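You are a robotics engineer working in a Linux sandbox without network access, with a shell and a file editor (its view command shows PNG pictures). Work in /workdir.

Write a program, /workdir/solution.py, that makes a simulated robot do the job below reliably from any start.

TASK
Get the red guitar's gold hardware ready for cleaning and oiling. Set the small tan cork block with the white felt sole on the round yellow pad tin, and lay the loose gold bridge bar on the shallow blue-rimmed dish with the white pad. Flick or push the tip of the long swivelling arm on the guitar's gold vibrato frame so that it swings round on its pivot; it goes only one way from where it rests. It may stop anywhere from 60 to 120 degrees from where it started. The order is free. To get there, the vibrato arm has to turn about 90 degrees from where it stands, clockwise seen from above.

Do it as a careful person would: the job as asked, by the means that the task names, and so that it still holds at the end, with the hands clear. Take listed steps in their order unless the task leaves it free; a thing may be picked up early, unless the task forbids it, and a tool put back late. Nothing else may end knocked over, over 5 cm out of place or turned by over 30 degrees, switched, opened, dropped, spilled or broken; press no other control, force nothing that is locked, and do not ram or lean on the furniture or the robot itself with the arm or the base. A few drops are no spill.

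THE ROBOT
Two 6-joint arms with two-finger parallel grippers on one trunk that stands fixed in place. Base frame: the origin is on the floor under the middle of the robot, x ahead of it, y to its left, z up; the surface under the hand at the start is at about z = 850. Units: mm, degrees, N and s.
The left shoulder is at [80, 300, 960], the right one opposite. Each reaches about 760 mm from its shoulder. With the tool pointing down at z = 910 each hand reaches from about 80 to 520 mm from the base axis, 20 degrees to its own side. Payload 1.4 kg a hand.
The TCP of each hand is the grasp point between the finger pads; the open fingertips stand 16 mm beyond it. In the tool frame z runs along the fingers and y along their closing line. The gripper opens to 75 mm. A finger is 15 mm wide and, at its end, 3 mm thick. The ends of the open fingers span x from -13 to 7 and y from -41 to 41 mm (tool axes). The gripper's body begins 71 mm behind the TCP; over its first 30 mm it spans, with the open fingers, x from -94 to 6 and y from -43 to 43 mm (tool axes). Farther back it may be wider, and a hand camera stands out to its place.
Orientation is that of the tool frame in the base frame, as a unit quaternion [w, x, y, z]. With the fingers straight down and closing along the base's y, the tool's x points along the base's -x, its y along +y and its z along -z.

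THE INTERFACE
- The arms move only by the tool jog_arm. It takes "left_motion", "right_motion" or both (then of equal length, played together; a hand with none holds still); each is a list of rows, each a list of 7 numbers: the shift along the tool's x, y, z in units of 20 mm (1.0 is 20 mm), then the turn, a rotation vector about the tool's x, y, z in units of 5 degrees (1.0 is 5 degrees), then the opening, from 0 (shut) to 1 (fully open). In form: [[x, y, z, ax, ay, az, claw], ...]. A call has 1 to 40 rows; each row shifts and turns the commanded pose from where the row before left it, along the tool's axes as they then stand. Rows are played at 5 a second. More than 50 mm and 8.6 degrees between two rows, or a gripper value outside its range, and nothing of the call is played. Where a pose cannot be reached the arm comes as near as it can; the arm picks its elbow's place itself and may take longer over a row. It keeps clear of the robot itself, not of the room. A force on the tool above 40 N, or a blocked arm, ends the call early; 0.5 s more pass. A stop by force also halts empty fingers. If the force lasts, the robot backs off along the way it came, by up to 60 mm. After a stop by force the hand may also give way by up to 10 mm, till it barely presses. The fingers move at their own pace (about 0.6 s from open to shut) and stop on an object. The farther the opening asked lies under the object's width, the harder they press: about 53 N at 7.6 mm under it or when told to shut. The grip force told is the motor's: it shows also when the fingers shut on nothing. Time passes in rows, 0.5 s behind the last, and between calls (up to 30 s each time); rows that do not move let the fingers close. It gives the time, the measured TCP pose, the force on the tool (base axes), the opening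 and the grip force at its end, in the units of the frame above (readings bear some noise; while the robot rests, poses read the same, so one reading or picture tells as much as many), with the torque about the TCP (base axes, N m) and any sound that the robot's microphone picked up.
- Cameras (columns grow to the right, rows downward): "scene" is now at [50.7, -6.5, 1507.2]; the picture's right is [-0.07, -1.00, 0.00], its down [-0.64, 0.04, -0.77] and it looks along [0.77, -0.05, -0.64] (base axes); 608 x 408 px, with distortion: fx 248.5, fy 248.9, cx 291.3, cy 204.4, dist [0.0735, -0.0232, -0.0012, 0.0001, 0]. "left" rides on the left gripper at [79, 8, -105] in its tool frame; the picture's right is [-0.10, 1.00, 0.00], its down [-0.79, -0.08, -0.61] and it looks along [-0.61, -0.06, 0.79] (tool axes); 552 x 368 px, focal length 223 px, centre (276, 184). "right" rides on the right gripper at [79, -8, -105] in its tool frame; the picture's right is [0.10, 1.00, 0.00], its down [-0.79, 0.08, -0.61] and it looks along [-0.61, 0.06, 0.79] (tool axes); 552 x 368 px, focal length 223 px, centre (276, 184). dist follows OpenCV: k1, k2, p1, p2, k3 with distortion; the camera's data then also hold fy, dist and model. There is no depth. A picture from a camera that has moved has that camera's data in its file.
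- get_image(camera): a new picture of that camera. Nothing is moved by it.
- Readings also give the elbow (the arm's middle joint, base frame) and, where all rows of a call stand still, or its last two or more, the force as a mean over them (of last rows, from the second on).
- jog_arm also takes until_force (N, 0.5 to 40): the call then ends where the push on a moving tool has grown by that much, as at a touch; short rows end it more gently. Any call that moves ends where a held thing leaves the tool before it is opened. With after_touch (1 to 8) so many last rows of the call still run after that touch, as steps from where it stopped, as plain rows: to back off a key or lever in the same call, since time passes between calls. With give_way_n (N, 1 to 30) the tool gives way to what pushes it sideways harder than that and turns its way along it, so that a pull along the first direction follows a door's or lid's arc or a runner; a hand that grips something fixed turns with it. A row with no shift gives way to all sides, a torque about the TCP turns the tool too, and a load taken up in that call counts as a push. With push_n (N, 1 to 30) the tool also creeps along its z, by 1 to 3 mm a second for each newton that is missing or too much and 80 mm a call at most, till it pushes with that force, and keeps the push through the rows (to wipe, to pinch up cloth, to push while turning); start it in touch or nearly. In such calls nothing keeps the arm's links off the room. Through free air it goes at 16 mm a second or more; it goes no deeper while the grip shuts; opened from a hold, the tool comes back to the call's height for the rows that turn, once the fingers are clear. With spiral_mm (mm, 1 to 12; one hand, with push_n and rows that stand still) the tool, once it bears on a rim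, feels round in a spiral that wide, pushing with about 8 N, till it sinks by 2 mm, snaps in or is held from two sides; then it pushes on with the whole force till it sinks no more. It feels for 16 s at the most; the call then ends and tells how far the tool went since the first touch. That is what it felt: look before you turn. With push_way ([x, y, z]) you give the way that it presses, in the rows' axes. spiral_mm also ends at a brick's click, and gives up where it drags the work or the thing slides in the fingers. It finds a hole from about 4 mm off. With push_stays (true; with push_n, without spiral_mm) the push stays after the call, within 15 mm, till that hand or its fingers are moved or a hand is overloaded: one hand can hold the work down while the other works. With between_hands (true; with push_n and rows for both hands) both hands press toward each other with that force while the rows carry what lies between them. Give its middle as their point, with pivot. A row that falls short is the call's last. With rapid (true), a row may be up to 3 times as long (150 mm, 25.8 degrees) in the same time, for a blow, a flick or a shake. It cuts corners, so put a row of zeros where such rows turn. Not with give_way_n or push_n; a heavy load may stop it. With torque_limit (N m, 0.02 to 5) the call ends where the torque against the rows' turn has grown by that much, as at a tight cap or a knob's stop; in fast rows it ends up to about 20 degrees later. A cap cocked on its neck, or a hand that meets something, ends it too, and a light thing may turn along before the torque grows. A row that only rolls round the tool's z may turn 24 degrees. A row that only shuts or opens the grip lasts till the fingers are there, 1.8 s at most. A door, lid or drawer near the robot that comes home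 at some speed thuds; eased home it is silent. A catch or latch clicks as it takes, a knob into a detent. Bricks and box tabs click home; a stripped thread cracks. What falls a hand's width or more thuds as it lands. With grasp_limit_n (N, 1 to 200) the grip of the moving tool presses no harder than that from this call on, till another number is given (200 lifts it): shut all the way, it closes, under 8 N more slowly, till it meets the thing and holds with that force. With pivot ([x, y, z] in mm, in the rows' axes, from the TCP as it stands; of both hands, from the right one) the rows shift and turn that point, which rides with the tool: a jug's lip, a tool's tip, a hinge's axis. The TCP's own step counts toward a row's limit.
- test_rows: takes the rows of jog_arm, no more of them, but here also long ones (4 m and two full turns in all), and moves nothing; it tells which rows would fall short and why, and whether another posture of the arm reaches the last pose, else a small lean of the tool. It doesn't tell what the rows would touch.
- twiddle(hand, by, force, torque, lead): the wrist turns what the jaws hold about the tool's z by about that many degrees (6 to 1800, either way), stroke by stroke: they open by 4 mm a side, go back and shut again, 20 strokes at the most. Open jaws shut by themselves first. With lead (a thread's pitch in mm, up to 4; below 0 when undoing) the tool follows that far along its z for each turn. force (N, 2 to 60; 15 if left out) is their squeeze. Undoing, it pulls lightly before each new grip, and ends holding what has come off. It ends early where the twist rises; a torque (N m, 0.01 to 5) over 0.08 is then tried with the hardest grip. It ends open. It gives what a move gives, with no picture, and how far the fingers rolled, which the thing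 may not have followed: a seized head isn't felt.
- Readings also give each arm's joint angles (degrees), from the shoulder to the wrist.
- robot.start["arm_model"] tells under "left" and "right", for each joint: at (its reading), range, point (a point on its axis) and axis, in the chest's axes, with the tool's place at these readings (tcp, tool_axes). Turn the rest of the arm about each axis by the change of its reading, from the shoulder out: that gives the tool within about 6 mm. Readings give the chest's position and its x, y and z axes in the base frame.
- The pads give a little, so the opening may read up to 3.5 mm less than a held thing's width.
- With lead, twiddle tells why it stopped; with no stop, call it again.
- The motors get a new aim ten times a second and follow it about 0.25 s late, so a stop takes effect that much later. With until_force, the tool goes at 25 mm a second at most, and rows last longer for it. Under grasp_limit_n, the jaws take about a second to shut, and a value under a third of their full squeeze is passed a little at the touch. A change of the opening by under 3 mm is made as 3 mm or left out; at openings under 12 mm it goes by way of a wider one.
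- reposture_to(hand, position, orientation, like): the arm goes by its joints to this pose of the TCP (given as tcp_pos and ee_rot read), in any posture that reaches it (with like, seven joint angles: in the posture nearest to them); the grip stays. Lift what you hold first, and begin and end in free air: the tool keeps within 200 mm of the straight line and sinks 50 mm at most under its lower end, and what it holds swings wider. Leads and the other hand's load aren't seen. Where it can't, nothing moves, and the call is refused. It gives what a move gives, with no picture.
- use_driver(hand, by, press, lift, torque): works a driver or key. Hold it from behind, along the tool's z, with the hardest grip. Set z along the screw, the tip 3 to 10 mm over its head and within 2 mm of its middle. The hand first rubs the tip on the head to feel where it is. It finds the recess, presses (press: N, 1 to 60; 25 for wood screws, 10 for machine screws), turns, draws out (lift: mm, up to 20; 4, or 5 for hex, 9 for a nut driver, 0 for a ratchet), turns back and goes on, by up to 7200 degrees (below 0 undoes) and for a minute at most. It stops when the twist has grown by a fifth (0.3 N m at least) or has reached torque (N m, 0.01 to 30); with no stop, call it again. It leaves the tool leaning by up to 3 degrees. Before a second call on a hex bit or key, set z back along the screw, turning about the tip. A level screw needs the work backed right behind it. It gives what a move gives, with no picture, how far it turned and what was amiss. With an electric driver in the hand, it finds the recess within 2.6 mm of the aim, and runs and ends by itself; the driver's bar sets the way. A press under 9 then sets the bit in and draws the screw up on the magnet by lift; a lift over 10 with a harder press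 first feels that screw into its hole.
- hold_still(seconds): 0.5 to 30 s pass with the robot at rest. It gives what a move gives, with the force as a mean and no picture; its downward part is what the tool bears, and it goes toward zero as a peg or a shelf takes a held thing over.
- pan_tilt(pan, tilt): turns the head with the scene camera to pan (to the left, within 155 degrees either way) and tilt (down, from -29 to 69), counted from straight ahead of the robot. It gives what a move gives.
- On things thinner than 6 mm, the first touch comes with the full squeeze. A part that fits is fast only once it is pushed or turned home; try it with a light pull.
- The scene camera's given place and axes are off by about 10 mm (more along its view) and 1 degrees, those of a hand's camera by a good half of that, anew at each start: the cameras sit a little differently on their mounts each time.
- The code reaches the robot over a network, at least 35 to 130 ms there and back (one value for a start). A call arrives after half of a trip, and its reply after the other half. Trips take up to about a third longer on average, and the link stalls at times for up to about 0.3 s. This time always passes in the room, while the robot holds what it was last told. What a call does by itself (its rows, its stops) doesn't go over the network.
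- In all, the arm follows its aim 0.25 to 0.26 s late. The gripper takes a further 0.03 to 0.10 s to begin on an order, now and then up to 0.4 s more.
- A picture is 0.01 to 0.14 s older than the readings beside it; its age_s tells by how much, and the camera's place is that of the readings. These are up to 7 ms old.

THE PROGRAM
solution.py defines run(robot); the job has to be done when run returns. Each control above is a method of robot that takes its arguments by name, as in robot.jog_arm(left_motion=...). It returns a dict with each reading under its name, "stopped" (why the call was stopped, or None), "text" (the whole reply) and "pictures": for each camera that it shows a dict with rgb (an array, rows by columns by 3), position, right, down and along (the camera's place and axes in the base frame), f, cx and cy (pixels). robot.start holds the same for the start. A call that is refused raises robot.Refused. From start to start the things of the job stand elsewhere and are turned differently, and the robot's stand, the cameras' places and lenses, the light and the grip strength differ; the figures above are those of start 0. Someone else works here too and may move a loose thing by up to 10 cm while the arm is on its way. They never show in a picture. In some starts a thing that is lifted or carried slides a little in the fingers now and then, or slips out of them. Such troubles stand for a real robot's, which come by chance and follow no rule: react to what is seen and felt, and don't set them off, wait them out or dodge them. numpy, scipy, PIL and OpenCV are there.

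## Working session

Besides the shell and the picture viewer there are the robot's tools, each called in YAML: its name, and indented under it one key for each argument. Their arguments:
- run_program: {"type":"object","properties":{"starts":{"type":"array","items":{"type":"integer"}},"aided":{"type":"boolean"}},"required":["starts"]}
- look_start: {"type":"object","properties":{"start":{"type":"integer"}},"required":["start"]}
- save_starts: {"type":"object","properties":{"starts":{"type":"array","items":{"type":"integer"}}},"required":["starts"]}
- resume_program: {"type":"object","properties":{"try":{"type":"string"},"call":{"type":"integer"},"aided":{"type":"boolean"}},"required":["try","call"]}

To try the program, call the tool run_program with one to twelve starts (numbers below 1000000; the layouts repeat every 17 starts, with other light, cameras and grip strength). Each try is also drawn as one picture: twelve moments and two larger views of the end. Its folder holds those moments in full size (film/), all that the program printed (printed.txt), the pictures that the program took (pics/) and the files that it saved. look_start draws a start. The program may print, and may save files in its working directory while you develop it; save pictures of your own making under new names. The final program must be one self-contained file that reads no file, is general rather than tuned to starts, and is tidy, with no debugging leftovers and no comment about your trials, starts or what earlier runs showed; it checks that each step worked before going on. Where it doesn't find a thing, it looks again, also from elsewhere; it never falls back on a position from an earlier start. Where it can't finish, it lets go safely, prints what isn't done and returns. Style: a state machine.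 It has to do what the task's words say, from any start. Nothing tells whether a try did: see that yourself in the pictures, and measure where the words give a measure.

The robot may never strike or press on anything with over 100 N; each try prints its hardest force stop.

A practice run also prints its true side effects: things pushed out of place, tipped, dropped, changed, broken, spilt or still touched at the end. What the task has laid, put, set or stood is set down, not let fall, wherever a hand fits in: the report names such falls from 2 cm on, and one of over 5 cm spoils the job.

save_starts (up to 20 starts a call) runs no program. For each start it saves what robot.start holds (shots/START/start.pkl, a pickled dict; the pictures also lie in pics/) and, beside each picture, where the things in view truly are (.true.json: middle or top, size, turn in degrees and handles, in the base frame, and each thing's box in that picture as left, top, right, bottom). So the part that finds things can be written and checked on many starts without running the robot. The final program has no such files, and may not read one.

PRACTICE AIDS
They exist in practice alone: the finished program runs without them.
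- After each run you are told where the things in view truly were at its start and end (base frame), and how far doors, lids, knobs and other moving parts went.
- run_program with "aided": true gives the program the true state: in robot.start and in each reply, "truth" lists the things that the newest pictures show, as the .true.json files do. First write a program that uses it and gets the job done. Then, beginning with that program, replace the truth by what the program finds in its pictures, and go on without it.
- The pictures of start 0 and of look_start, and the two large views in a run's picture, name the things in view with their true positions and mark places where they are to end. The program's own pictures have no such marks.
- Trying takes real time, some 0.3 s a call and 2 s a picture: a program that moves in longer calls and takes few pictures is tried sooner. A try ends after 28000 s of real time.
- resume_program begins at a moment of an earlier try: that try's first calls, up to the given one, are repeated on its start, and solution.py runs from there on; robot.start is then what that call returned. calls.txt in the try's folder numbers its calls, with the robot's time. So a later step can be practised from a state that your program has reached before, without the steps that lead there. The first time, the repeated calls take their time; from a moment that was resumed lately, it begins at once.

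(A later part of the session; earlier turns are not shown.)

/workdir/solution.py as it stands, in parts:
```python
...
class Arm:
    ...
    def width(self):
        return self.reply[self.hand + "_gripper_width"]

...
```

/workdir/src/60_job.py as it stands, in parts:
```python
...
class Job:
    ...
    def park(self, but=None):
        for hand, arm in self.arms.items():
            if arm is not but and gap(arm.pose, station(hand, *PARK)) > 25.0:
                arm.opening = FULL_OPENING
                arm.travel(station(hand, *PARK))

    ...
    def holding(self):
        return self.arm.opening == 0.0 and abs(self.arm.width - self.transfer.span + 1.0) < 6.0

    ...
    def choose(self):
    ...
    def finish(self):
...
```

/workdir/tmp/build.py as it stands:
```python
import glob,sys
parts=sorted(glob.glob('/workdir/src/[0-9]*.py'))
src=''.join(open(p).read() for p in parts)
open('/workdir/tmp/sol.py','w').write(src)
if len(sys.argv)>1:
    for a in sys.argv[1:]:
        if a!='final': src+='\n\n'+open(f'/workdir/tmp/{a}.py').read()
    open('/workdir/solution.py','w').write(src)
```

```bash
cd /workdir; sed -n 480,930p solution.py
```

```text
        np.add.at(point_pull, point, point_t @ miss[..., None])
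        coupling[point, seen_in] = pose_t @ by_point
        coupling = coupling.reshape(len(points), 6 * count, 3)
        point_inverse = np.linalg.inv(point_block)
        relayed = coupling @ point_inverse
        normal = (pose_block.transpose(0, 2, 1, 3).reshape(6 * count, -1)
                  - np.tensordot(relayed, coupling, ((0, 2), (0, 2))))
        pull = pose_pull.ravel() - (relayed @ point_pull).sum(0).ravel()

        offset = np.concatenate([self.errors[name] - self.expected[name] for name in self.CAMERAS]
                                + [view.play for view in self.views])
        spread = np.concatenate(
            [self.HAND_SPREAD, self.HAND_SPREAD, self.HEAD_SPREAD]
            + [self.PLAY_SPREAD * max(1.0, np.linalg.norm(view.play / self.PLAY_SPREAD) / 3)
               for view in self.views])
        change = -np.linalg.solve(slopes.T @ normal @ slopes + np.diag(spread ** -2),
                                  slopes.T @ pull + offset / spread ** 2)
        for camera, errors in zip(self.CAMERAS, np.split(change[:-6 * count], 3)):
            self.errors[camera] += errors
        for view, play in zip(self.views, np.split(change[-6 * count:], count)):
            view.play = view.play + play
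            view.pose = self._camera_pose(view, self.errors[view.camera])
        moved = point_inverse @ (point_pull + (slopes @ change @ coupling)[..., None])
        return points - np.clip(moved[..., 0], -100.0, 100.0), size

    def solve(self):
        """Adjust to all views; returns how many features each of them agrees on."""
        sightings = self._sightings()
        if len(sightings[0]) < 50:
            return np.zeros(len(self.views))
        for tolerance in (12.0, 6.0, 3.0, 1.5, 0.8, 0.6):
            points, slopes = self._triangulate(*sightings), self._pose_slopes()
            for _ in range(10):
                points, miss = self._improve(sightings, points, slopes, tolerance)
        for view in self.views:
            self.correct(view)
        return np.bincount(sightings[1], miss < 1.0, len(self.views))


def read_pose(reply, hand):
    w, x, y, z = reply[hand + "_ee_rot"]
    pose = shift(*reply[hand + "_tcp_pos"])
    pose[:3, :3] = Rotation.from_quat([x, y, z, w]).as_matrix()
    return pose


# ---------------------------------------------------------------------------- arms

class Arm:
    """Moves one arm between true poses."""

    LAG = np.array([0.2, 0.65, 0.45, 0.45, 0.3, 0.4])   # how far friction holds each joint back
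    MOST_LEAD = np.array([1.2, 1.5, 1.2, 1.5, 3.0, 1.0])

    def __init__(self, robot, hand, calibration):
        self.robot, self.hand, self.calibration = robot, hand, calibration
        self.reply = robot.start
        self.command = read_pose(robot.start, hand)
        self.opening = FULL_OPENING

    @property
    def reading(self):
        return read_pose(self.reply, self.hand)

    @property
    def pose(self):
        return self.calibration.true_of(self.hand, self.reading)

    @property
    def width(self):
        return self.reply[self.hand + "_gripper_width"]

    def read_joints(self, pose):
        """The joints as they read at a true pose."""
        return inverse(self.hand, self.calibration.reading_of(self.hand, pose))

    def margin(self, pose):
        """Degrees to the nearest joint limit, for the true joints and the read ones."""
        return min(joint_margin(inverse(self.hand, pose)), joint_margin(self.read_joints(pose)))

    def _play(self, commands):
        """Play one row for each commanded pose; False if the arm was stopped on the way."""
        for first in range(0, len(commands), 40):
            poses = [self.command] + commands[first:first + 40]
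            rows = [(step_between(a, b) / [20, 20, 20, 5, 5, 5]).tolist()
                    + [self.opening / FULL_OPENING] for a, b in zip(poses, poses[1:])]
            self.reply = self.robot.jog_arm(**{self.hand + "_motion": rows})
            if self.reply["stopped"] or "out of reach" in self.reply["text"]:
                self.command = self.reading
                return False
            self.command = poses[-1]
        return True

    def _commands(self, path):
        """Commanded joints for a path of read joints; each joint is led by its lag."""
        lead = inverse(self.hand, self.command) - path[0]
        most = np.clip(np.abs(lead), self.LAG, self.MOST_LEAD)
        low, high = np.where(lead < 0, -most, -self.LAG), np.where(lead > 0, most, self.LAG)
        commands = [path[0] + lead]
        for before, joints in zip(path, path[1:]):
            lead = np.clip(lead + 4.0 * (joints - before), low, high)
            commands.append(np.clip(joints + lead, JOINT_LOW, JOINT_HIGH))
        return np.array(commands)

    def move(self, *poses, stride=40.0):
        """Pass through poses by the joints, at most stride mm a row.

        A nearly straight elbow is moved slowly, as the hand would swing otherwise.
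        """
        corners = [inverse(self.hand, self.reading)] + [
            np.clip(self.read_joints(pose), JOINT_LOW, JOINT_HIGH) for pose in poses]
        path = self._commands(np.concatenate(
            [np.linspace(a, b, 8, endpoint=False) for a, b in zip(corners, corners[1:])]
            + [corners[-1:]]))
        tools = [forward(self.hand, joints) for joints in path]
        steps = np.array([step_between(a, b) for a, b in zip(tools, tools[1:])])
        true_tools = [self.calibration.true_of(self.hand, tool) for tool in tools]
        elbow = np.minimum(path[:, 2], [inverse(self.hand, tool)[2] for tool in true_tools])
        rows = np.max([np.linalg.norm(steps[:, :3], axis=1) / stride,
                       np.linalg.norm(steps[:, 3:], axis=1) / 7.5,
                       np.abs(np.diff(elbow)) / np.maximum((elbow[1:] - 8.0) / 7.0, 1.0)], axis=0)
        clock = np.r_[0.0, np.cumsum(rows + 1e-6)]
        ticks = np.linspace(0.0, clock[-1], int(np.ceil(clock[-1])) + 1)[1:]
        joints = np.array([np.interp(ticks, clock, column) for column in path.T]).T
        return self._play([forward(self.hand, q) for q in joints])

    def travel(self, pose):
        """Go to a pose in free air, keeping the TCP high on the way."""
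        way = []
        if gap(pose, self.pose) > 60.0:
            for joints in np.linspace(inverse(self.hand, self.pose), inverse(self.hand, pose), 6)[1:-1]:
                tcp = forward(self.hand, joints)[:3, 3]
                reach = np.linalg.norm((tcp - arm_base(self.hand))[:2])
                joints[1] -= np.degrees(max(0.0, TRAVEL_Z - tcp[2]) / reach)
                way.append(forward(self.hand, joints))
        return self.move(*way, pose)

    def miss(self, pose):
        return np.linalg.norm((pose - self.pose)[:3, 3])

    def settle(self, pose, tolerance=2.0, tries=4, stride=8.0):
        """Move to a pose until the tool is close to it; returns the rest in mm."""
        for _ in range(tries):
            if self.miss(pose) < tolerance or not self.move(pose, stride=stride):
                break
        return self.miss(pose)

    def grip(self, opening):
        """Open or shut the fingers and wait for them, with the arm at ease where it is."""
        self.opening = opening
        at_ease = self.reading @ pose_from(0.3 * step_between(self.reading, self.command))
        return self._play([at_ease] * 3)

    def look(self):
        picture = self.robot.get_image(camera=self.hand)["pictures"][self.hand]
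        return self.calibration.correct(View(self.hand, picture, self.width))


# ---------------------------------------------------------------------------- finding things
# A look takes a picture's Tints and scores each pixel from 0 to 1.

def looks_cork(t):
    return ramp(t.warmth, 0.08, 0.3) * ramp(t.hue, -0.02, 0.12) * ramp(t.hue, 0.58, 0.42)


def looks_brass(t):
    return ramp(t.warmth, 0.06, 0.18) * ramp(t.hue, -0.05, 0.1)


def looks_glaring_brass(t):
    """Brass together with the streaks of glare that touch it."""
    brass, streak = looks_brass(t), cv2.morphologyEx(t.bright, cv2.MORPH_TOPHAT, t.patch)
    glare = ramp(streak, 0.1, 0.3) * ramp(t.bright, 0.1, 0.35)
    return np.maximum(brass, glare * cv2.dilate(cv2.blur(brass, (3, 3)), t.patch))


def looks_yellow(t):
    return ramp(t.yellow - t.red, 0.2, 0.42)


def looks_blue(t):
    darker = cv2.dilate(t.bright, t.patch) - t.bright
    return ramp(t.warmth, -0.01, -0.13) * ramp(darker, 0.05, 0.4)


def looks_red(t):
    return ramp(t.red - t.yellow, 0.3, 0.7)


def disc(radius, *heights):
    angles = np.radians(np.arange(0, 360, 15))
    return np.array([(radius * np.cos(a), radius * np.sin(a), z) for z in heights for a in angles])


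@dataclass(frozen=True, eq=False)
class Kind:
    """A thing's size and looks. Its frame lies under its middle, with x along its length."""
    name: str
    size: tuple
    looks: list
    parts: list         # what shows these looks, see edge_contrast
    pinch: float = 0.0  # height of the fingertips over its foot when it is gripped

    @property
    def round(self):
        return self.size[0] == self.size[1]

    @property
    def hull(self):
        length, width, height = self.size
        if self.round:
            return disc(length / 2, 0.0, height)
        return box((-length / 2, length / 2), (-width / 2, width / 2), (0.0, height))


BLOCK = Kind("cork block", (60.0, 36.0, 28.0), [looks_cork],
             [(box((-28.5, 28.5), (-16.8, 16.8), (4.5, 24.5)), 60)], pinch=8.0)
BAR = Kind("bridge bar", (84.0, 12.0, 14.0), [looks_brass, looks_glaring_brass],
           [(box((-41.5, 41.5), (-6.0, 6.0), (0.0, 11.0)), 60)], pinch=1.5)
TIN = Kind("pad tin", (63.0, 63.0, 11.5), [looks_yellow], [(disc(28.5, 11.0), 48)])
DISH = Kind("dish", (79.0, 79.0, 11.5), [looks_blue],
            [(disc(39.5, 0.0, 11.5), 36), (disc(36.5, 11.0), -36)])
KINDS = (BLOCK, TIN, BAR, DISH)
PLACES = {BAR: DISH, BLOCK: TIN}


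@dataclass
class Fit:
    pose: np.ndarray
    contrast: float     # mean over the visible outline
    visible: float      # share of the outline that shows

    @property
    def merit(self):
        return self.contrast * self.visible ** 0.5


def upright(values):
    x, y, z, yaw = values
    return shift(x, y, z) @ turn(2, yaw)


def fit_shape(parts, scored_views, pose, steps):
    """Fit a shape to pairs of view and score, from a pose on, by steps in x, y, z and yaw."""
    def contrasts(values, width):
        moved = pose @ upright(values)
        return np.array([edge_contrast(view, score, parts, moved, width)
                         for view, score in scored_views])

    best = climb(lambda values, width: np.nansum(contrasts(values, width)), np.zeros(4), steps)
    found = contrasts(best, 1.3)
    seen = np.isfinite(found)
    return Fit(pose @ upright(best), np.nansum(found) / max(seen.sum(), 1), seen.mean(1).max())


def candidates(parts, view, score, region, foot, level, yaws, cell=2.0):
    """Likely poses of a shape whose frame is at height foot in a region, the best few first.

    The shape's plan is matched to the picture as it falls on the plane at height level.
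    """
    (x0, x1), (y0, y1) = region
    half = int(max(np.linalg.norm(hull[:, :2], axis=1).max() for hull, _ in parts) / cell) + 6
    xs, ys = np.meshgrid(np.arange(x0 - half * cell, x1 + half * cell, cell),
                         np.arange(y0 - half * cell, y1 + half * cell, cell))
    flat = np.nan_to_num(sample(score, view.project(np.dstack([xs, ys, np.full(xs.shape, level)]))))
    poses = []
    for yaw in yaws:
        plan = np.zeros((2 * half + 1, 2 * half + 1), np.float32)
        for hull, probes in parts:
            corners = (apply(turn(2, yaw), hull)[:, :2] / cell + half).round().astype(np.int32)
            cv2.fillConvexPoly(plan, cv2.convexHull(corners), float(probes > 0))
        kernel = plan - cv2.GaussianBlur(plan, (0, 0), 2.5)
        match = cv2.filter2D(flat, -1, kernel)[half:-half, half:-half].copy()
        for _ in range(6):
            row, column = np.unravel_index(match.argmax(), match.shape)
            poses.append(upright((x0 + column * cell, y0 + row * cell, foot, yaw)))
            cv2.circle(match, (int(column), int(row)), int(16 / cell), -np.inf, -1)
    return poses


def best_fit(parts, scored_views, poses, steps):
    """Refine the most promising poses and return the best fit."""
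    def promise(pose):
        return sum(np.nansum(edge_contrast(*scored, parts, pose, 1.8)) for scored in scored_views)

    poses = sorted(poses, key=promise, reverse=True)[:6]
    return max((fit_shape(parts, scored_views, pose, steps) for pose in poses),
               key=lambda fit: fit.merit)


def find_thing(kind, view, region, foot, hidden=()):
    """The best fit of a thing that stands at height foot in a region; hidden hulls are ignored."""
    yaws, steps = ((0,), (3, 3, 0, 0)) if kind.round else (range(0, 180, 10), (3, 3, 0, 4))
    fits = []
    for look in kind.looks:
        score = view.score(look)
        score[view.covered_by(hidden, 1)] = np.nan
        poses = candidates(kind.parts, view, score, region, foot, foot + 0.7 * kind.size[2], yaws)
        fits.append(best_fit(kind.parts, [(view, score)], poses, steps))
    return max(fits, key=lambda fit: fit.merit)


# The vibrato's frame lies on the pivot, level with the top of the arm, with x toward the
# guitar's tail. The swing is the arm's turn from its rest, clockwise seen from above.

def looks_gold(t):
    return (ramp(t.red - t.yellow, 0.6, 0.15) * ramp(t.bright, -1.2, 0.2)
            * ramp(t.yellow + 0.4 * np.maximum(t.bright, 0.0), -0.02, 0.1))


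def strip(ends, *heights):
    """A flat body with round ends, each given as (x, y, radius)."""
    return np.concatenate([disc(radius, *heights)[::2] + (x, y, 0.0) for x, y, radius in ends])


def roller(x, z, radius, *ends):
    return disc(radius, *ends)[::2, [0, 2, 1]] + (x, 0.0, z)


VIBRATO_HEIGHT = 90.0
VIBRATO_FRAME = ([(box((47.5, 112.0), (-74.0, 11.0), (-41.0, -37.5)), 48),
                  (roller(24.0, -27.0, 4.6, -58.0, -10.0), 20),
                  (roller(-20.0, -28.5, 4.0, -58.0, 0.0), 20)]
                 + [(strip([(66.0, y, 6.0), (90.0, y, 6.0)], -39.0), -16)
                    for y in (-60.5, -41.4, -22.3, -3.2)])
ARM_SPINE = [(0.0, 0.0, 9.0), (12.0, -18.0, 7.0), (30.0, -32.5, 5.5), (49.0, -40.5, 5.0),
             (72.0, -43.5, 4.2), (106.5, -45.5, 4.0)]
VIBRATO_ARM = [(strip(ends, -4.0, 0.0), 16) for ends in zip(ARM_SPINE, ARM_SPINE[1:])]


def vibrato_parts(swing):
    return VIBRATO_FRAME + [(apply(turn(2, -swing), hull), probes) for hull, probes in VIBRATO_ARM]


def arm_tip(vibrato, swing):
    return apply(vibrato @ turn(2, -swing), (*ARM_SPINE[-1][:2], -1.0))


def find_vibrato(view, region, swing):
    """The best fit of the vibrato in a region."""
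    score, top = view.score(looks_gold), TABLE_Z + VIBRATO_HEIGHT
    poses = candidates(VIBRATO_FRAME, view, score - view.score(looks_red) / 2, region, top,
                       top - 38.0, range(0, 360, 6), cell=2.5)
    return best_fit(vibrato_parts(swing), [(view, score)], poses, (3, 3, 0, 2))


def refit_vibrato(views, vibrato, swing):
    """The best fit of the vibrato to close views, from a rough pose."""
    scored = [(view, view.score(looks_gold)) for view in views]
    nudges = box(range(-16, 17, 4), range(-16, 17, 4), range(-8, 9, 4))
    return best_fit(vibrato_parts(swing), scored, [shift(*nudge) @ vibrato for nudge in nudges],
                    (2, 2, 2, 1))


def measure_swing(views, vibrato):
    """The swing at which the arm shows best in some views, and its contrast there."""
    swings, contrasts = np.arange(-4.0, 134.0), []
    for view in views:
        score = view.score(looks_gold)
        contrasts.append([edge_contrast(view, score, VIBRATO_ARM[1:], vibrato @ turn(2, -swing))
                          for swing in swings])
    merit = np.nan_to_num(contrasts).mean((0, 2))
    return swings[merit.argmax()], merit.max()


# ---------------------------------------------------------------------------- planning

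HOVER, CARRY = 55.0, 30.0       # heights over the grasp for looking and for carrying
CLEARANCE = 10.0                # between each open finger and the thing
PUSH_OPENING = 4.0              # less than lets the vibrato arm's tip in
CAMERA_FOOT = box((80, 100), (-22, 22), (-135, -105))


@dataclass
class Transfer:
    """How one hand takes a thing and where it puts it down."""
    hand: str
    grip: np.ndarray    # the tool in the thing's frame
    span: float         # the thing's width between the fingers
    goal: np.ndarray
    cost: float

    @property
    def opening(self):
        return min(self.span + 2 * CLEARANCE, FULL_OPENING)


def grips(kind):
    """Ways to hold a thing, as (awkwardness, span, tool pose in its frame), the best first."""
    length, width, height = kind.size
    ways = [(0.0, width, 0), (0.0, width, 180)]
    if length < FULL_OPENING - 10:
        ways += [(2.0, length, 90), (2.0, length, 270)]
    found = []
    for (cost, span, facing), skew, tilt, lean in itertools.product(
            ways, (0, -8, 8), range(0, 41, 5), (0, -5, 5)):
        tool = aimed((0, 0, 0), facing + skew, 90 - tilt) @ turn(0, lean)
        lowest = apply(tool, box((-5, 7), (-span / 2, span / 2), (FINGERTIP,)))[:, 2].min()
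        x, y, _ = apply(tool, (1.0, 0.0, FINGERTIP - (height - kind.pinch) / 2))
        found.append((cost + (tilt / 25) ** 2 + (lean / 3) ** 2 + (skew / 6) ** 2, span,
                      shift(-x, -y, kind.pinch - lowest) @ tool))
    return sorted(found, key=lambda entry: entry[0])


def strain(arm, pose):
    """The cost of working at a pose and just above it; infinite beyond the arm's limits."""
    worst = 0.0
    for lift in (CARRY, 0.0):
        joints = inverse(arm.hand, shift(z=lift) @ pose)
        if joint_margin(joints) < 4.0 or joints[2] < 22.0:
            return np.inf
        worst = max(worst, (50.0 - joints[2]) / 20.0)
    return worst ** 2 if arm.margin(shift(z=CARRY) @ pose) > 2.0 else np.inf


def crowding(tool, span, others):
    """The cost of open fingers or the hand's camera meeting one of the other things."""
    inner, outer = span / 2, span / 2 + CLEARANCE + 8.0
    fingers = box((-13, -3, 7), (-outer, -inner, inner, outer), (FINGERTIP,))
    points = apply(tool, np.r_[fingers, CAMERA_FOOT])
    cost = 0.0
    for size, pose in others:
        x, y, z = np.abs(apply(np.linalg.inv(pose), points)).T
        inside = (np.hypot(x, y) < size[0] / 2 + 2 if size[0] == size[1]
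                  else (x < size[0] / 2 + 2) & (y < size[1] / 2 + 2))
        cost += 4.0 * (inside & (z < size[2] + 4)).any()
    return cost


def carry_path(hand, start, end, level):
    """Tool poses at one level along which a thing stays upright between two places."""
    def twist(pose):
        return wrap(heading(pose[:3, 1]) - 90.0 - heading(pose[:3, 3] - arm_base(hand)))

    poses = []
    for share in np.linspace(0.0, 1.0, 7):
        pose = start.copy()
        pose[:2, 3] += share * (end - start)[:2, 3]
        pose[2, 3] = level
        wanted = (1 - share) * twist(start) + share * twist(end)
        pose[:3, :3] = turn(2, wanted - twist(pose))[:3, :3] @ pose[:3, :3]
        poses.append(pose)
    return poses


def plan_transfer(arms, kind, pose, place, others):
    """The easiest way for one of the arms to bring a thing to a place, or None."""
    best = Transfer("", None, 0.0, None, np.inf)
    beside_place = [(size, at) for size, at in others if gap(at, shift(*place)) > 1.0]
    for awkwardness, span, grip in grips(kind):
        for arm in arms:
```

```bash
cd /workdir; sed -n 930,1350p solution.py
```

```text
        for arm in arms:
            if awkwardness >= best.cost:
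                break
            pick = pose @ grip
            cost = awkwardness + strain(arm, pick)
            if cost >= best.cost:
                continue
            cost += crowding(pick, span, others)
            roll = inverse(arm.hand, pick)[5]
            for yaw in range(0, 360, 15):
                goal = upright((*place, yaw))
                total = cost + strain(arm, goal @ grip)
                if total >= best.cost:
                    continue
                total += crowding(goal @ grip, span, beside_place)
                total += 0.2 * ((inverse(arm.hand, goal @ grip)[5] - roll) / 90.0) ** 2
                if total < best.cost and all(arm.margin(step) > 1.0 for step in carry_path(
                        arm.hand, pick, goal @ grip, pick[2, 3] + CARRY)):
                    best = Transfer(arm.hand, grip, span, goal, total)
    return best if best.hand else None


def hover_over(arm, grasp, height):
    """A pose above a grasp, tilted outward as far as the arm needs to get there."""
    outward = turn(2, heading(grasp[:3, 3] - arm_base(arm.hand)))
    for tilt in range(0, 40, 3):
        pose = shift(z=height) @ grasp
        pose[:3, :3] = (outward @ turn(1, -tilt) @ outward.T @ pose)[:3, :3]
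        if arm.margin(pose) > 3.0 and inverse(arm.hand, pose)[2] > 24.0:
            break
    return pose


def push_pose(arm, vibrato, swing, aside=0.0):
    """The pose in which the fingers' edge lies against the vibrato arm's tip, or aside of it.

    The hand lies on its side, so that its camera clears the guitar. The farther away the tip
    is, the flatter the hand is held and the less it overlaps the tip. Also returns that
    stretch, which is infinite beyond reach.
    """
    tip = arm_tip(vibrato, swing)
    outward = heading(tip - arm_base(arm.hand))
    for stretch in np.arange(0.0, 1.4, 0.02):
        overlap, pitch, hook = np.array([23.0, 26.0, 7.0]) - stretch * np.array([9.0, 14.0, 14.0])
        pose = aimed(tip, outward + hook, pitch, 90.0) @ shift(-10.0 - aside, 0.0, overlap - FINGERTIP)
        if min(inverse(arm.hand, pose)[2], arm.read_joints(pose)[2]) > 42.0 - 24.0 * stretch:
            return pose, stretch
    return pose, np.inf


def vibrato_lookouts(hand, vibrato, swing):
    """Tool poses that show the arm's whole arc from above, and its tip from close by."""
    def facing(point, back, aside, up, yaw):
        outward = heading(point - arm_base(hand))
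        back += max(0.0, np.linalg.norm((point - arm_base(hand))[:2]) - back - 700.0)
        return aimed(point + apply(turn(2, outward), (-back, aside, up)), outward + yaw, 20.0, 80.0)

    return (facing(apply(vibrato @ turn(2, -50.0), (65.0, -28.0, 0.0)), 100.0, 15.0, 100.0, 8.0),
            facing(arm_tip(vibrato, swing), 30.0, -15.0, 50.0, 5.0))


# ---------------------------------------------------------------------------- the job

class State(Enum):
    """Each state is the method of Job that has its name; it returns the next state."""
    (CALIBRATE, SURVEY, SEARCH, CHOOSE, AIM, PUSH, GAUGE,
     REACH, GRASP, CARRY, PLACE, FINISH, DONE) = range(13)


BENCH = ((300.0, 625.0), (-560.0, 560.0))
GUITAR_AREA = ((600.0, 1000.0), (-450.0, 450.0))
HEAD_POSES = ((0.0, 46.0), (20.0, 50.0), (-20.0, 50.0), (0.0, 36.0))
# For the left hand: x, y, z, direction, pitch and roll. The right hand mirrors them.
PARK = (330.0, 420.0, 990.0, 20.0, 80.0, 0.0)
SWEEP = ((380.0, 260.0, 960.0, -10.0, 82.0, 0.0), (450.0, 190.0, 950.0, -20.0, 72.0, 45.0),
         (480.0, 130.0, 990.0, -28.0, 55.0, 85.0), (560.0, 170.0, 1030.0, -15.0, 35.0, 40.0),
         (500.0, 230.0, 1000.0, -5.0, 45.0, -10.0), (520.0, 110.0, 950.0, -30.0, 58.0, -30.0),
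         (410.0, 130.0, 990.0, -18.0, 62.0, -80.0))
# The least contrast of a true find, in a picture of the head and in one of a hand.
LEAST_CONTRAST = {BLOCK: (0.48, 0.35), BAR: (0.45, 0.43), TIN: (0.28, 0.24), DISH: (0.17, 0.22)}
LOOKALIKES = {BAR: (BLOCK, TIN), TIN: (BLOCK,)}
CENTRED = 14.0                  # how far off its place's middle a thing may end
SWING_AIM, SWING_GOOD = 82.0, (70.0, 112.0)
PUSH_HEIGHTS = (2.5, 4.5, 0.0)  # of the fingers over the tip: the next one after each miss
MOST_TRIES = 12


def station(hand, x, y, z, direction, pitch, roll):
    side = SIDE[hand]
    return aimed((x, side * y, z), side * direction, pitch, side * roll)


def around(pose, radius):
    x, y = pose[:2, 3]
    return (x - radius, x + radius), (y - radius, y + radius)


class Job:
    def __init__(self, robot):
        self.robot = robot
        self.calibration = Calibration(robot.start)
        self.arms = {hand: Arm(robot, hand, self.calibration) for hand in HANDS}
        self.things = {}                            # the pose of each kind as last seen
        self.decoys = {kind: [] for kind in KINDS}  # finds that did not bear out
        self.overview = None                        # the newest picture of the head
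        self.vibrato, self.swing = None, 0.0
        self.tries = Counter()
        self.kind = self.transfer = self.arm = None

    def run(self):
        state = State.CALIBRATE
        while state is not State.DONE:
            try:
                state = getattr(self, state.name.lower())()
            except self.robot.Refused as refusal:
                print(f"A call was refused: {refusal}")
                state = State.DONE if state is State.FINISH else State.FINISH

    # ------------------------------------------------------------------ seeing

    def look_with_head(self, pan, tilt):
        self.robot.pan_tilt(pan=pan, tilt=tilt)
        picture = self.robot.get_image(camera="scene")["pictures"]["scene"]
        return self.calibration.correct(View("scene", picture))

    def hulls(self, *kinds):
        return [apply(self.things[kind], kind.hull) for kind in kinds if kind in self.things]

    def find(self, kind, view, region, hidden=(), least_visible=0.3, strictness=1.0):
        """Look for a thing in a view and note its pose; False if it does not show there."""
        hidden = list(hidden) + self.hulls(*LOOKALIKES.get(kind, ()))
        fit = find_thing(kind, view, region, TABLE_Z, hidden)
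        for base in PLACES.values() if kind in PLACES else ():
            at, radius = self.things.get(base), base.size[0] / 2
            if at is not None and (base is PLACES[kind] or gap(fit.pose, at) < radius + 10.0):
                on_top = find_thing(kind, view, around(at, 25.0), TABLE_Z + base.size[2], hidden)
                if gap(on_top.pose, at) < radius - 5.0 and on_top.merit > 0.75 * fit.merit:
                    fit = on_top
        least_contrast = strictness * LEAST_CONTRAST[kind][view.camera in HANDS]
        if fit.contrast < least_contrast or fit.visible < least_visible:
            return False
        self.things[kind] = fit.pose
        return True

    def spot(self, kind, view):
        """Find a thing anywhere on the bench, and rather not where a decoy lies."""
        if not self.find(kind, view, BENCH):
            return False
        if any(gap(self.things[kind], pose) < 20.0 for pose in self.decoys[kind]):
            self.find(kind, view, BENCH, [apply(pose, kind.hull) for pose in self.decoys[kind]])
        return True

    def stayed(self, expected, tolerance):
        """Whether the thing was seen close to a pose; keeps its frame the same way round."""
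        seen = self.things[self.kind]
        if seen[:2, 0] @ expected[:2, 0] < 0:
            seen = self.things[self.kind] = seen @ turn(2, 180.0)
        step = step_between(expected, seen)
        return np.linalg.norm(step[:3]) < tolerance and abs(step[5]) < tolerance

    def in_place(self, kind):
        base = PLACES[kind]
        return (kind in self.things and base in self.things
                and gap(self.things[kind], self.things[base]) < CENTRED)

    def free_spot(self):
        """A bare place on the bench that both hands reach."""
        xs, ys = np.meshgrid(np.arange(280.0, 560.0, 4.0), np.arange(-220.0, 220.0, 4.0))
        pixels = self.overview.project(np.dstack([xs, ys, np.full(xs.shape, TABLE_Z + 6.0)]))
        tints = self.overview.tints
        bare = sample(np.hypot(tints.red, tints.yellow), pixels) < 0.16
        room = 4.0 * cv2.distanceTransform(np.pad(bare, 1).astype(np.uint8), cv2.DIST_L2, 5)
        merit = 10.0 * np.minimum(room[1:-1, 1:-1], 60.0) - np.hypot(xs - 400.0, ys)
        return xs.flat[merit.argmax()], ys.flat[merit.argmax()], TABLE_Z

    # ------------------------------------------------------------------ moving

    def park(self, but=None):
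        for hand, arm in self.arms.items():
            if arm is not but and gap(arm.pose, station(hand, *PARK)) > 25.0:
                arm.opening = FULL_OPENING
                arm.travel(station(hand, *PARK))

    def plan(self, kind):
        """Straight to the thing's place if one hand can do that, else to where both reach."""
        base, arms, pose = PLACES[kind], self.arms.values(), self.things[kind]
        others = [(other.size, at) for other, at in self.things.items() if other is not kind]
        return (plan_transfer(arms, kind, pose, self.things[base][:3, 3] + base.size[2] * UP, others)
                or plan_transfer(arms, kind, pose, self.free_spot(), others))

    def holding(self):
        return self.arm.opening == 0.0 and abs(self.arm.width - self.transfer.span + 1.0) < 6.0

    def let_go(self):
        """Set down what is held where it is, open the fingers and rise."""
        arm, transfer = self.arm, self.transfer
        if self.holding():
            foot = (arm.pose @ np.linalg.inv(transfer.grip))[2, 3]
            ground = transfer.goal[2, 3] if gap(arm.pose, transfer.goal) < 40.0 else TABLE_Z
            arm.settle(shift(z=ground - 1.5 - foot) @ arm.pose, 2.5, tries=2, stride=5.0)
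        if arm.opening == 0.0:
            arm.grip(transfer.opening)
        foot = (arm.pose @ np.linalg.inv(transfer.grip))[2, 3]
        low = shift(z=TABLE_Z + 5.0 - foot) @ arm.pose
        arm.move(shift(z=CARRY + 10.0) @ low, hover_over(arm, low, HOVER + 10.0), stride=20.0)
        arm.grip(FULL_OPENING)

    # ------------------------------------------------------------------ states: overview

    def calibrate(self):
        """Take pictures from varied postures of both arms and adjust everything to them."""
        calibration = self.calibration
        self.tries["calibration"] += 1
        for arm in self.arms.values():
            arm.move(shift(z=max(0.0, TRAVEL_Z - arm.pose[2, 3])) @ arm.pose)
        self.park()
        for hand, arm in self.arms.items():
            sighted = calibration.sight_fingers(
                calibration.correct(View(hand, self.robot.start["pictures"][hand], arm.width)))
            for pose in SWEEP:
                arm.travel(shift(x=30.0 * (self.tries["calibration"] - 1)) @ station(hand, *pose))
                view = arm.look()
                sighted = sighted or calibration.sight_fingers(view)
                calibration.add(calibration.correct(view))
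            self.park()
        calibration.add(self.look_with_head(*HEAD_POSES[0]))
        if np.median(calibration.solve()) < 20 and self.tries["calibration"] < 2:
            return State.CALIBRATE
        return State.SURVEY

    def survey(self):
        """Find everything afresh; a place under its thing stays there unless it shows elsewhere."""
        self.park()
        missing = list(KINDS)
        for pan, tilt in HEAD_POSES:
            view = self.overview = self.look_with_head(pan, tilt)
            if self.vibrato is None:
                fit = find_vibrato(view, GUITAR_AREA, self.swing)
                self.vibrato = fit.pose if fit.contrast > 0.22 else None
            for kind in list(missing):
                covered = any(base is kind and thing not in missing and self.in_place(thing)
                              for thing, base in PLACES.items())
                if covered:
                    self.find(kind, view, BENCH, self.hulls(kind), strictness=1.5)
                if covered or self.spot(kind, view):
                    missing.remove(kind)
            if not missing and self.vibrato is not None:
                return State.CHOOSE
        for kind in missing:
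            self.things.pop(kind, None)
        return State.SEARCH

    def search(self):
        """Look for what the head did not find with the hands' cameras."""
        self.tries["search"] += 1
        if self.tries["search"] > 3:
            return State.CHOOSE
        for (hand, arm), pose in itertools.product(self.arms.items(), SWEEP):
            self.park(but=arm)
            arm.travel(station(hand, *pose))
            view = arm.look()
            if self.vibrato is None:
                fit = find_vibrato(view, GUITAR_AREA, self.swing)
                self.vibrato = fit.pose if fit.merit > 0.35 else None
            if all([kind in self.things or self.find(kind, view, BENCH, least_visible=0.8)
                    for kind in KINDS]) and self.vibrato is not None:
                break
        return State.CHOOSE

    def choose(self):
        if self.vibrato is not None and self.swing < SWING_GOOD[0] and self.tries["swing"] < MOST_TRIES:
            return State.AIM
        for kind in sorted(PLACES, key=lambda kind: self.tries[kind] // 3):
            if (kind in self.things and PLACES[kind] in self.things and not self.in_place(kind)
                    and self.tries[kind] < MOST_TRIES):
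                self.kind = kind
                return State.REACH
        return State.FINISH

    def finish(self):
        if self.transfer is not None and self.arm.opening == 0.0:
            self.let_go()
        self.park()
        for kind, base in PLACES.items():
            if not self.in_place(kind):
                print(f"Not done: the {kind.name} is not on the {base.name}.")
        if not SWING_GOOD[0] <= self.swing <= SWING_GOOD[1]:
            print("Not done: the vibrato arm is not seen to stand about 90 degrees round.")
        return State.DONE

    # ------------------------------------------------------------------ states: vibrato arm

    def aim(self):
        """Look at the vibrato from close by, with the hand that reaches its tip best."""
        self.tries["swing"] += 1
        arm = self.arm = min(self.arms.values(),
                             key=lambda one: push_pose(one, self.vibrato, self.swing)[1])
        self.park(but=arm)
        views, arm.opening = [], PUSH_OPENING
        for pose in vibrato_lookouts(arm.hand, self.vibrato, self.swing):
            arm.travel(pose)
            views.append(arm.look())
            self.calibration.add(views[-1])
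        self.calibration.solve()
        fit = refit_vibrato(views, self.vibrato, self.swing)
        self.vibrato = fit.pose if fit.contrast > 0.25 else None
        if self.vibrato is None or np.isinf(push_pose(arm, self.vibrato, self.swing)[1]):
            return State.SURVEY
        return State.PUSH

    def push(self):
        """Lower the fingers beside the tip and lead it along its arc, as far as they reach.

        They press a little into the tip at first, where its lever is short and the arm yields.
        """
        arm = self.arm
        vibrato = shift(z=PUSH_HEIGHTS[self.tries["miss"] % len(PUSH_HEIGHTS)]) @ self.vibrato
        beside, first_stretch = push_pose(arm, vibrato, self.swing, aside=14.0)
        arm.move(shift(z=30.0) @ beside, shift(z=-3.0) @ beside, stride=10.0)
        if arm.settle(beside @ shift(9.0), 2.0) < 6.0:
            for swing in np.linspace(self.swing, SWING_AIM, int((SWING_AIM - self.swing) / 4.0) + 2):
                pose, stretch = push_pose(arm, vibrato, swing, aside=-4.0 * ramp(swing, 60.0, 10.0))
                if stretch > max(0.9, first_stretch + 0.1) or arm.settle(pose, 3.0, 3, 4.0) > 12.0:
                    break
        away = arm.pose @ shift(-10.0, 0.0, -6.0)
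        arm.move(away, away @ shift(z=-28.0), shift(z=30.0) @ away @ shift(z=-28.0), stride=10.0)
        return State.GAUGE

    def gauge(self):
        """Measure how far the arm has swung, from more places while that is unclear."""
        arm, views, before = self.arm, [], self.swing
        for guess in (60.0, 90.0, 20.0):
            for pose in vibrato_lookouts(arm.hand, self.vibrato, guess)[::-1]:
                arm.move(pose)
                views.append(arm.look())
            self.swing, contrast = measure_swing(views, self.vibrato)
            if contrast > 0.12:
                break
        self.tries["miss"] += self.swing < before + 8.0
        return State.SURVEY

    # ------------------------------------------------------------------ states: pick and place

    def reach(self):
        """Hover over the thing and look at it; plan anew if it is not where it was."""
        kind = self.kind
        self.tries[kind] += 1
        self.transfer, expected = self.plan(kind), self.things[kind]
        if self.transfer is not None and self.tries[kind] <= MOST_TRIES:
            arm = self.arm = self.arms[self.transfer.hand]
            self.park(but=arm)
            arm.travel(hover_over(arm, expected @ self.transfer.grip, HOVER))
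            if self.find(kind, arm.look(), around(expected, 30.0)):
                return State.GRASP if self.stayed(expected, 10.0) else State.REACH
        self.decoys[kind].append(expected)
        return State.SURVEY

    def grasp(self):
        """Look once more from just above the thing, then go down and grip it."""
        arm, kind, transfer = self.arm, self.kind, self.transfer
        expected, height = self.things[kind], kind.size[2] - kind.pinch + 10.0
        arm.settle(shift(z=height) @ expected @ transfer.grip, 3.0, stride=15.0)
        if not (self.find(kind, arm.look(), around(expected, 30.0)) and self.stayed(expected, 6.0)):
            self.let_go()
            return State.REACH
        arm.opening = transfer.opening
        if arm.settle(self.things[kind] @ transfer.grip, stride=6.0) < 6.0:
            arm.grip(0.0)
            if self.holding():
                transfer.grip = np.linalg.solve(self.things[kind], arm.pose)
                return State.CARRY
        self.decoys[kind].append(self.things[kind])
        self.let_go()
        return State.SURVEY

    def carry(self):
        """Lift the thing clear of whatever lies on the way, and carry it while it is felt."""
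        arm, transfer = self.arm, self.transfer
        ends = arm.pose, transfer.goal @ transfer.grip
        path, lift = carry_path(arm.hand, *ends, 0.0), CARRY
        for other, pose in self.things.items():
            if other is not self.kind and min(gap(pose, step) for step in path) < 100.0:
                lift = max(lift, pose[2, 3] - TABLE_Z + other.size[2] + 13.0)
        path = carry_path(arm.hand, *ends, TABLE_Z + lift + transfer.grip[2, 3])
        if arm.settle(path[0], 4.0, 2, stride=12.0) < 12.0 and self.holding():
            if arm.move(*path[1:], stride=20.0) and self.holding():
                return State.PLACE
        self.let_go()
        return State.SURVEY

    def place(self):
        """Check that the place is still there, centre the thing over it and set it down."""
        arm, kind, transfer, base = self.arm, self.kind, self.transfer, PLACES[self.kind]
        if transfer.goal[2, 3] > TABLE_Z:
            view = arm.look()
            self.things[kind] = view.tool @ np.linalg.inv(transfer.grip)
            near, wide = around(transfer.goal, 20.0), around(transfer.goal, 120.0)
            if not (self.find(base, view, near, self.hulls(kind))
                    or self.find(base, view, wide, self.hulls(kind), strictness=1.5)):
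                self.find(base, self.look_with_head(*HEAD_POSES[0]), wide)
            moved = shift(*(self.things[base] - transfer.goal)[:2, 3]) @ transfer.goal
            if gap(moved, transfer.goal) < 15.0:
                transfer.goal = moved
            elif np.isfinite(strain(arm, moved @ transfer.grip)) and self.tries[kind] < MOST_TRIES:
                self.tries[kind] += 1
                transfer.goal = moved
                return State.CARRY
            else:
                transfer.goal[2, 3] = TABLE_Z
        arm.settle(shift(z=8.0) @ transfer.goal @ transfer.grip, 3.0, 3)
        self.let_go()
        self.things[kind] = transfer.goal
        return State.SURVEY


def run(robot):
    Job(robot).run()
```

```bash
cd /workdir/tmp && python3 - <<'E'
p='/workdir/src/60_job.py'
s=open(p).read()
def sub(a,b):
    global s
    assert s.count(a)==1,(a,s.count(a))
    s=s.replace(a,b)
sub('''    def choose(self):
''','''    def choose(self):
        """Take up what is not done yet; a thing that resists three tries waits for the other."""
''')
sub('''    def finish(self):
''','''    def finish(self):
        """Leave the hands empty and clear, and tell what is not done."""
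''')
sub('''    def holding(self):
''','''    def holding(self):
        """Whether the shut fingers stand apart by the thing's width."""
''')
sub('''    def park(self, but=None):
''','''    def park(self, but=None):
        """Take the hands, open, out of the way and out of the head's sight."""
''')
open(p,'w').write(s)
E
python3 build.py final; cd /workdir; wc -l solution.py; python3 -c "import ast;ast.parse(open('solution.py').read())"; md5sum solution.py; cp solution.py tmp/final_v1.py; python3 -c "
print([(n,n%17) for n in range(1020,1037)])"
```

```text
1350 solution.py
49ddce36e7b49f4988c6535a6f114fdd  solution.py
[(1020, 0), (1021, 1), (1022, 2), (1023, 3), (1024, 4), (1025, 5), (1026, 6), (1027, 7), (1028, 8), (1029, 9), (1030, 10), (1031, 11), (1032, 12), (1033, 13), (1034, 14), (1035, 15), (1036, 16)]
```

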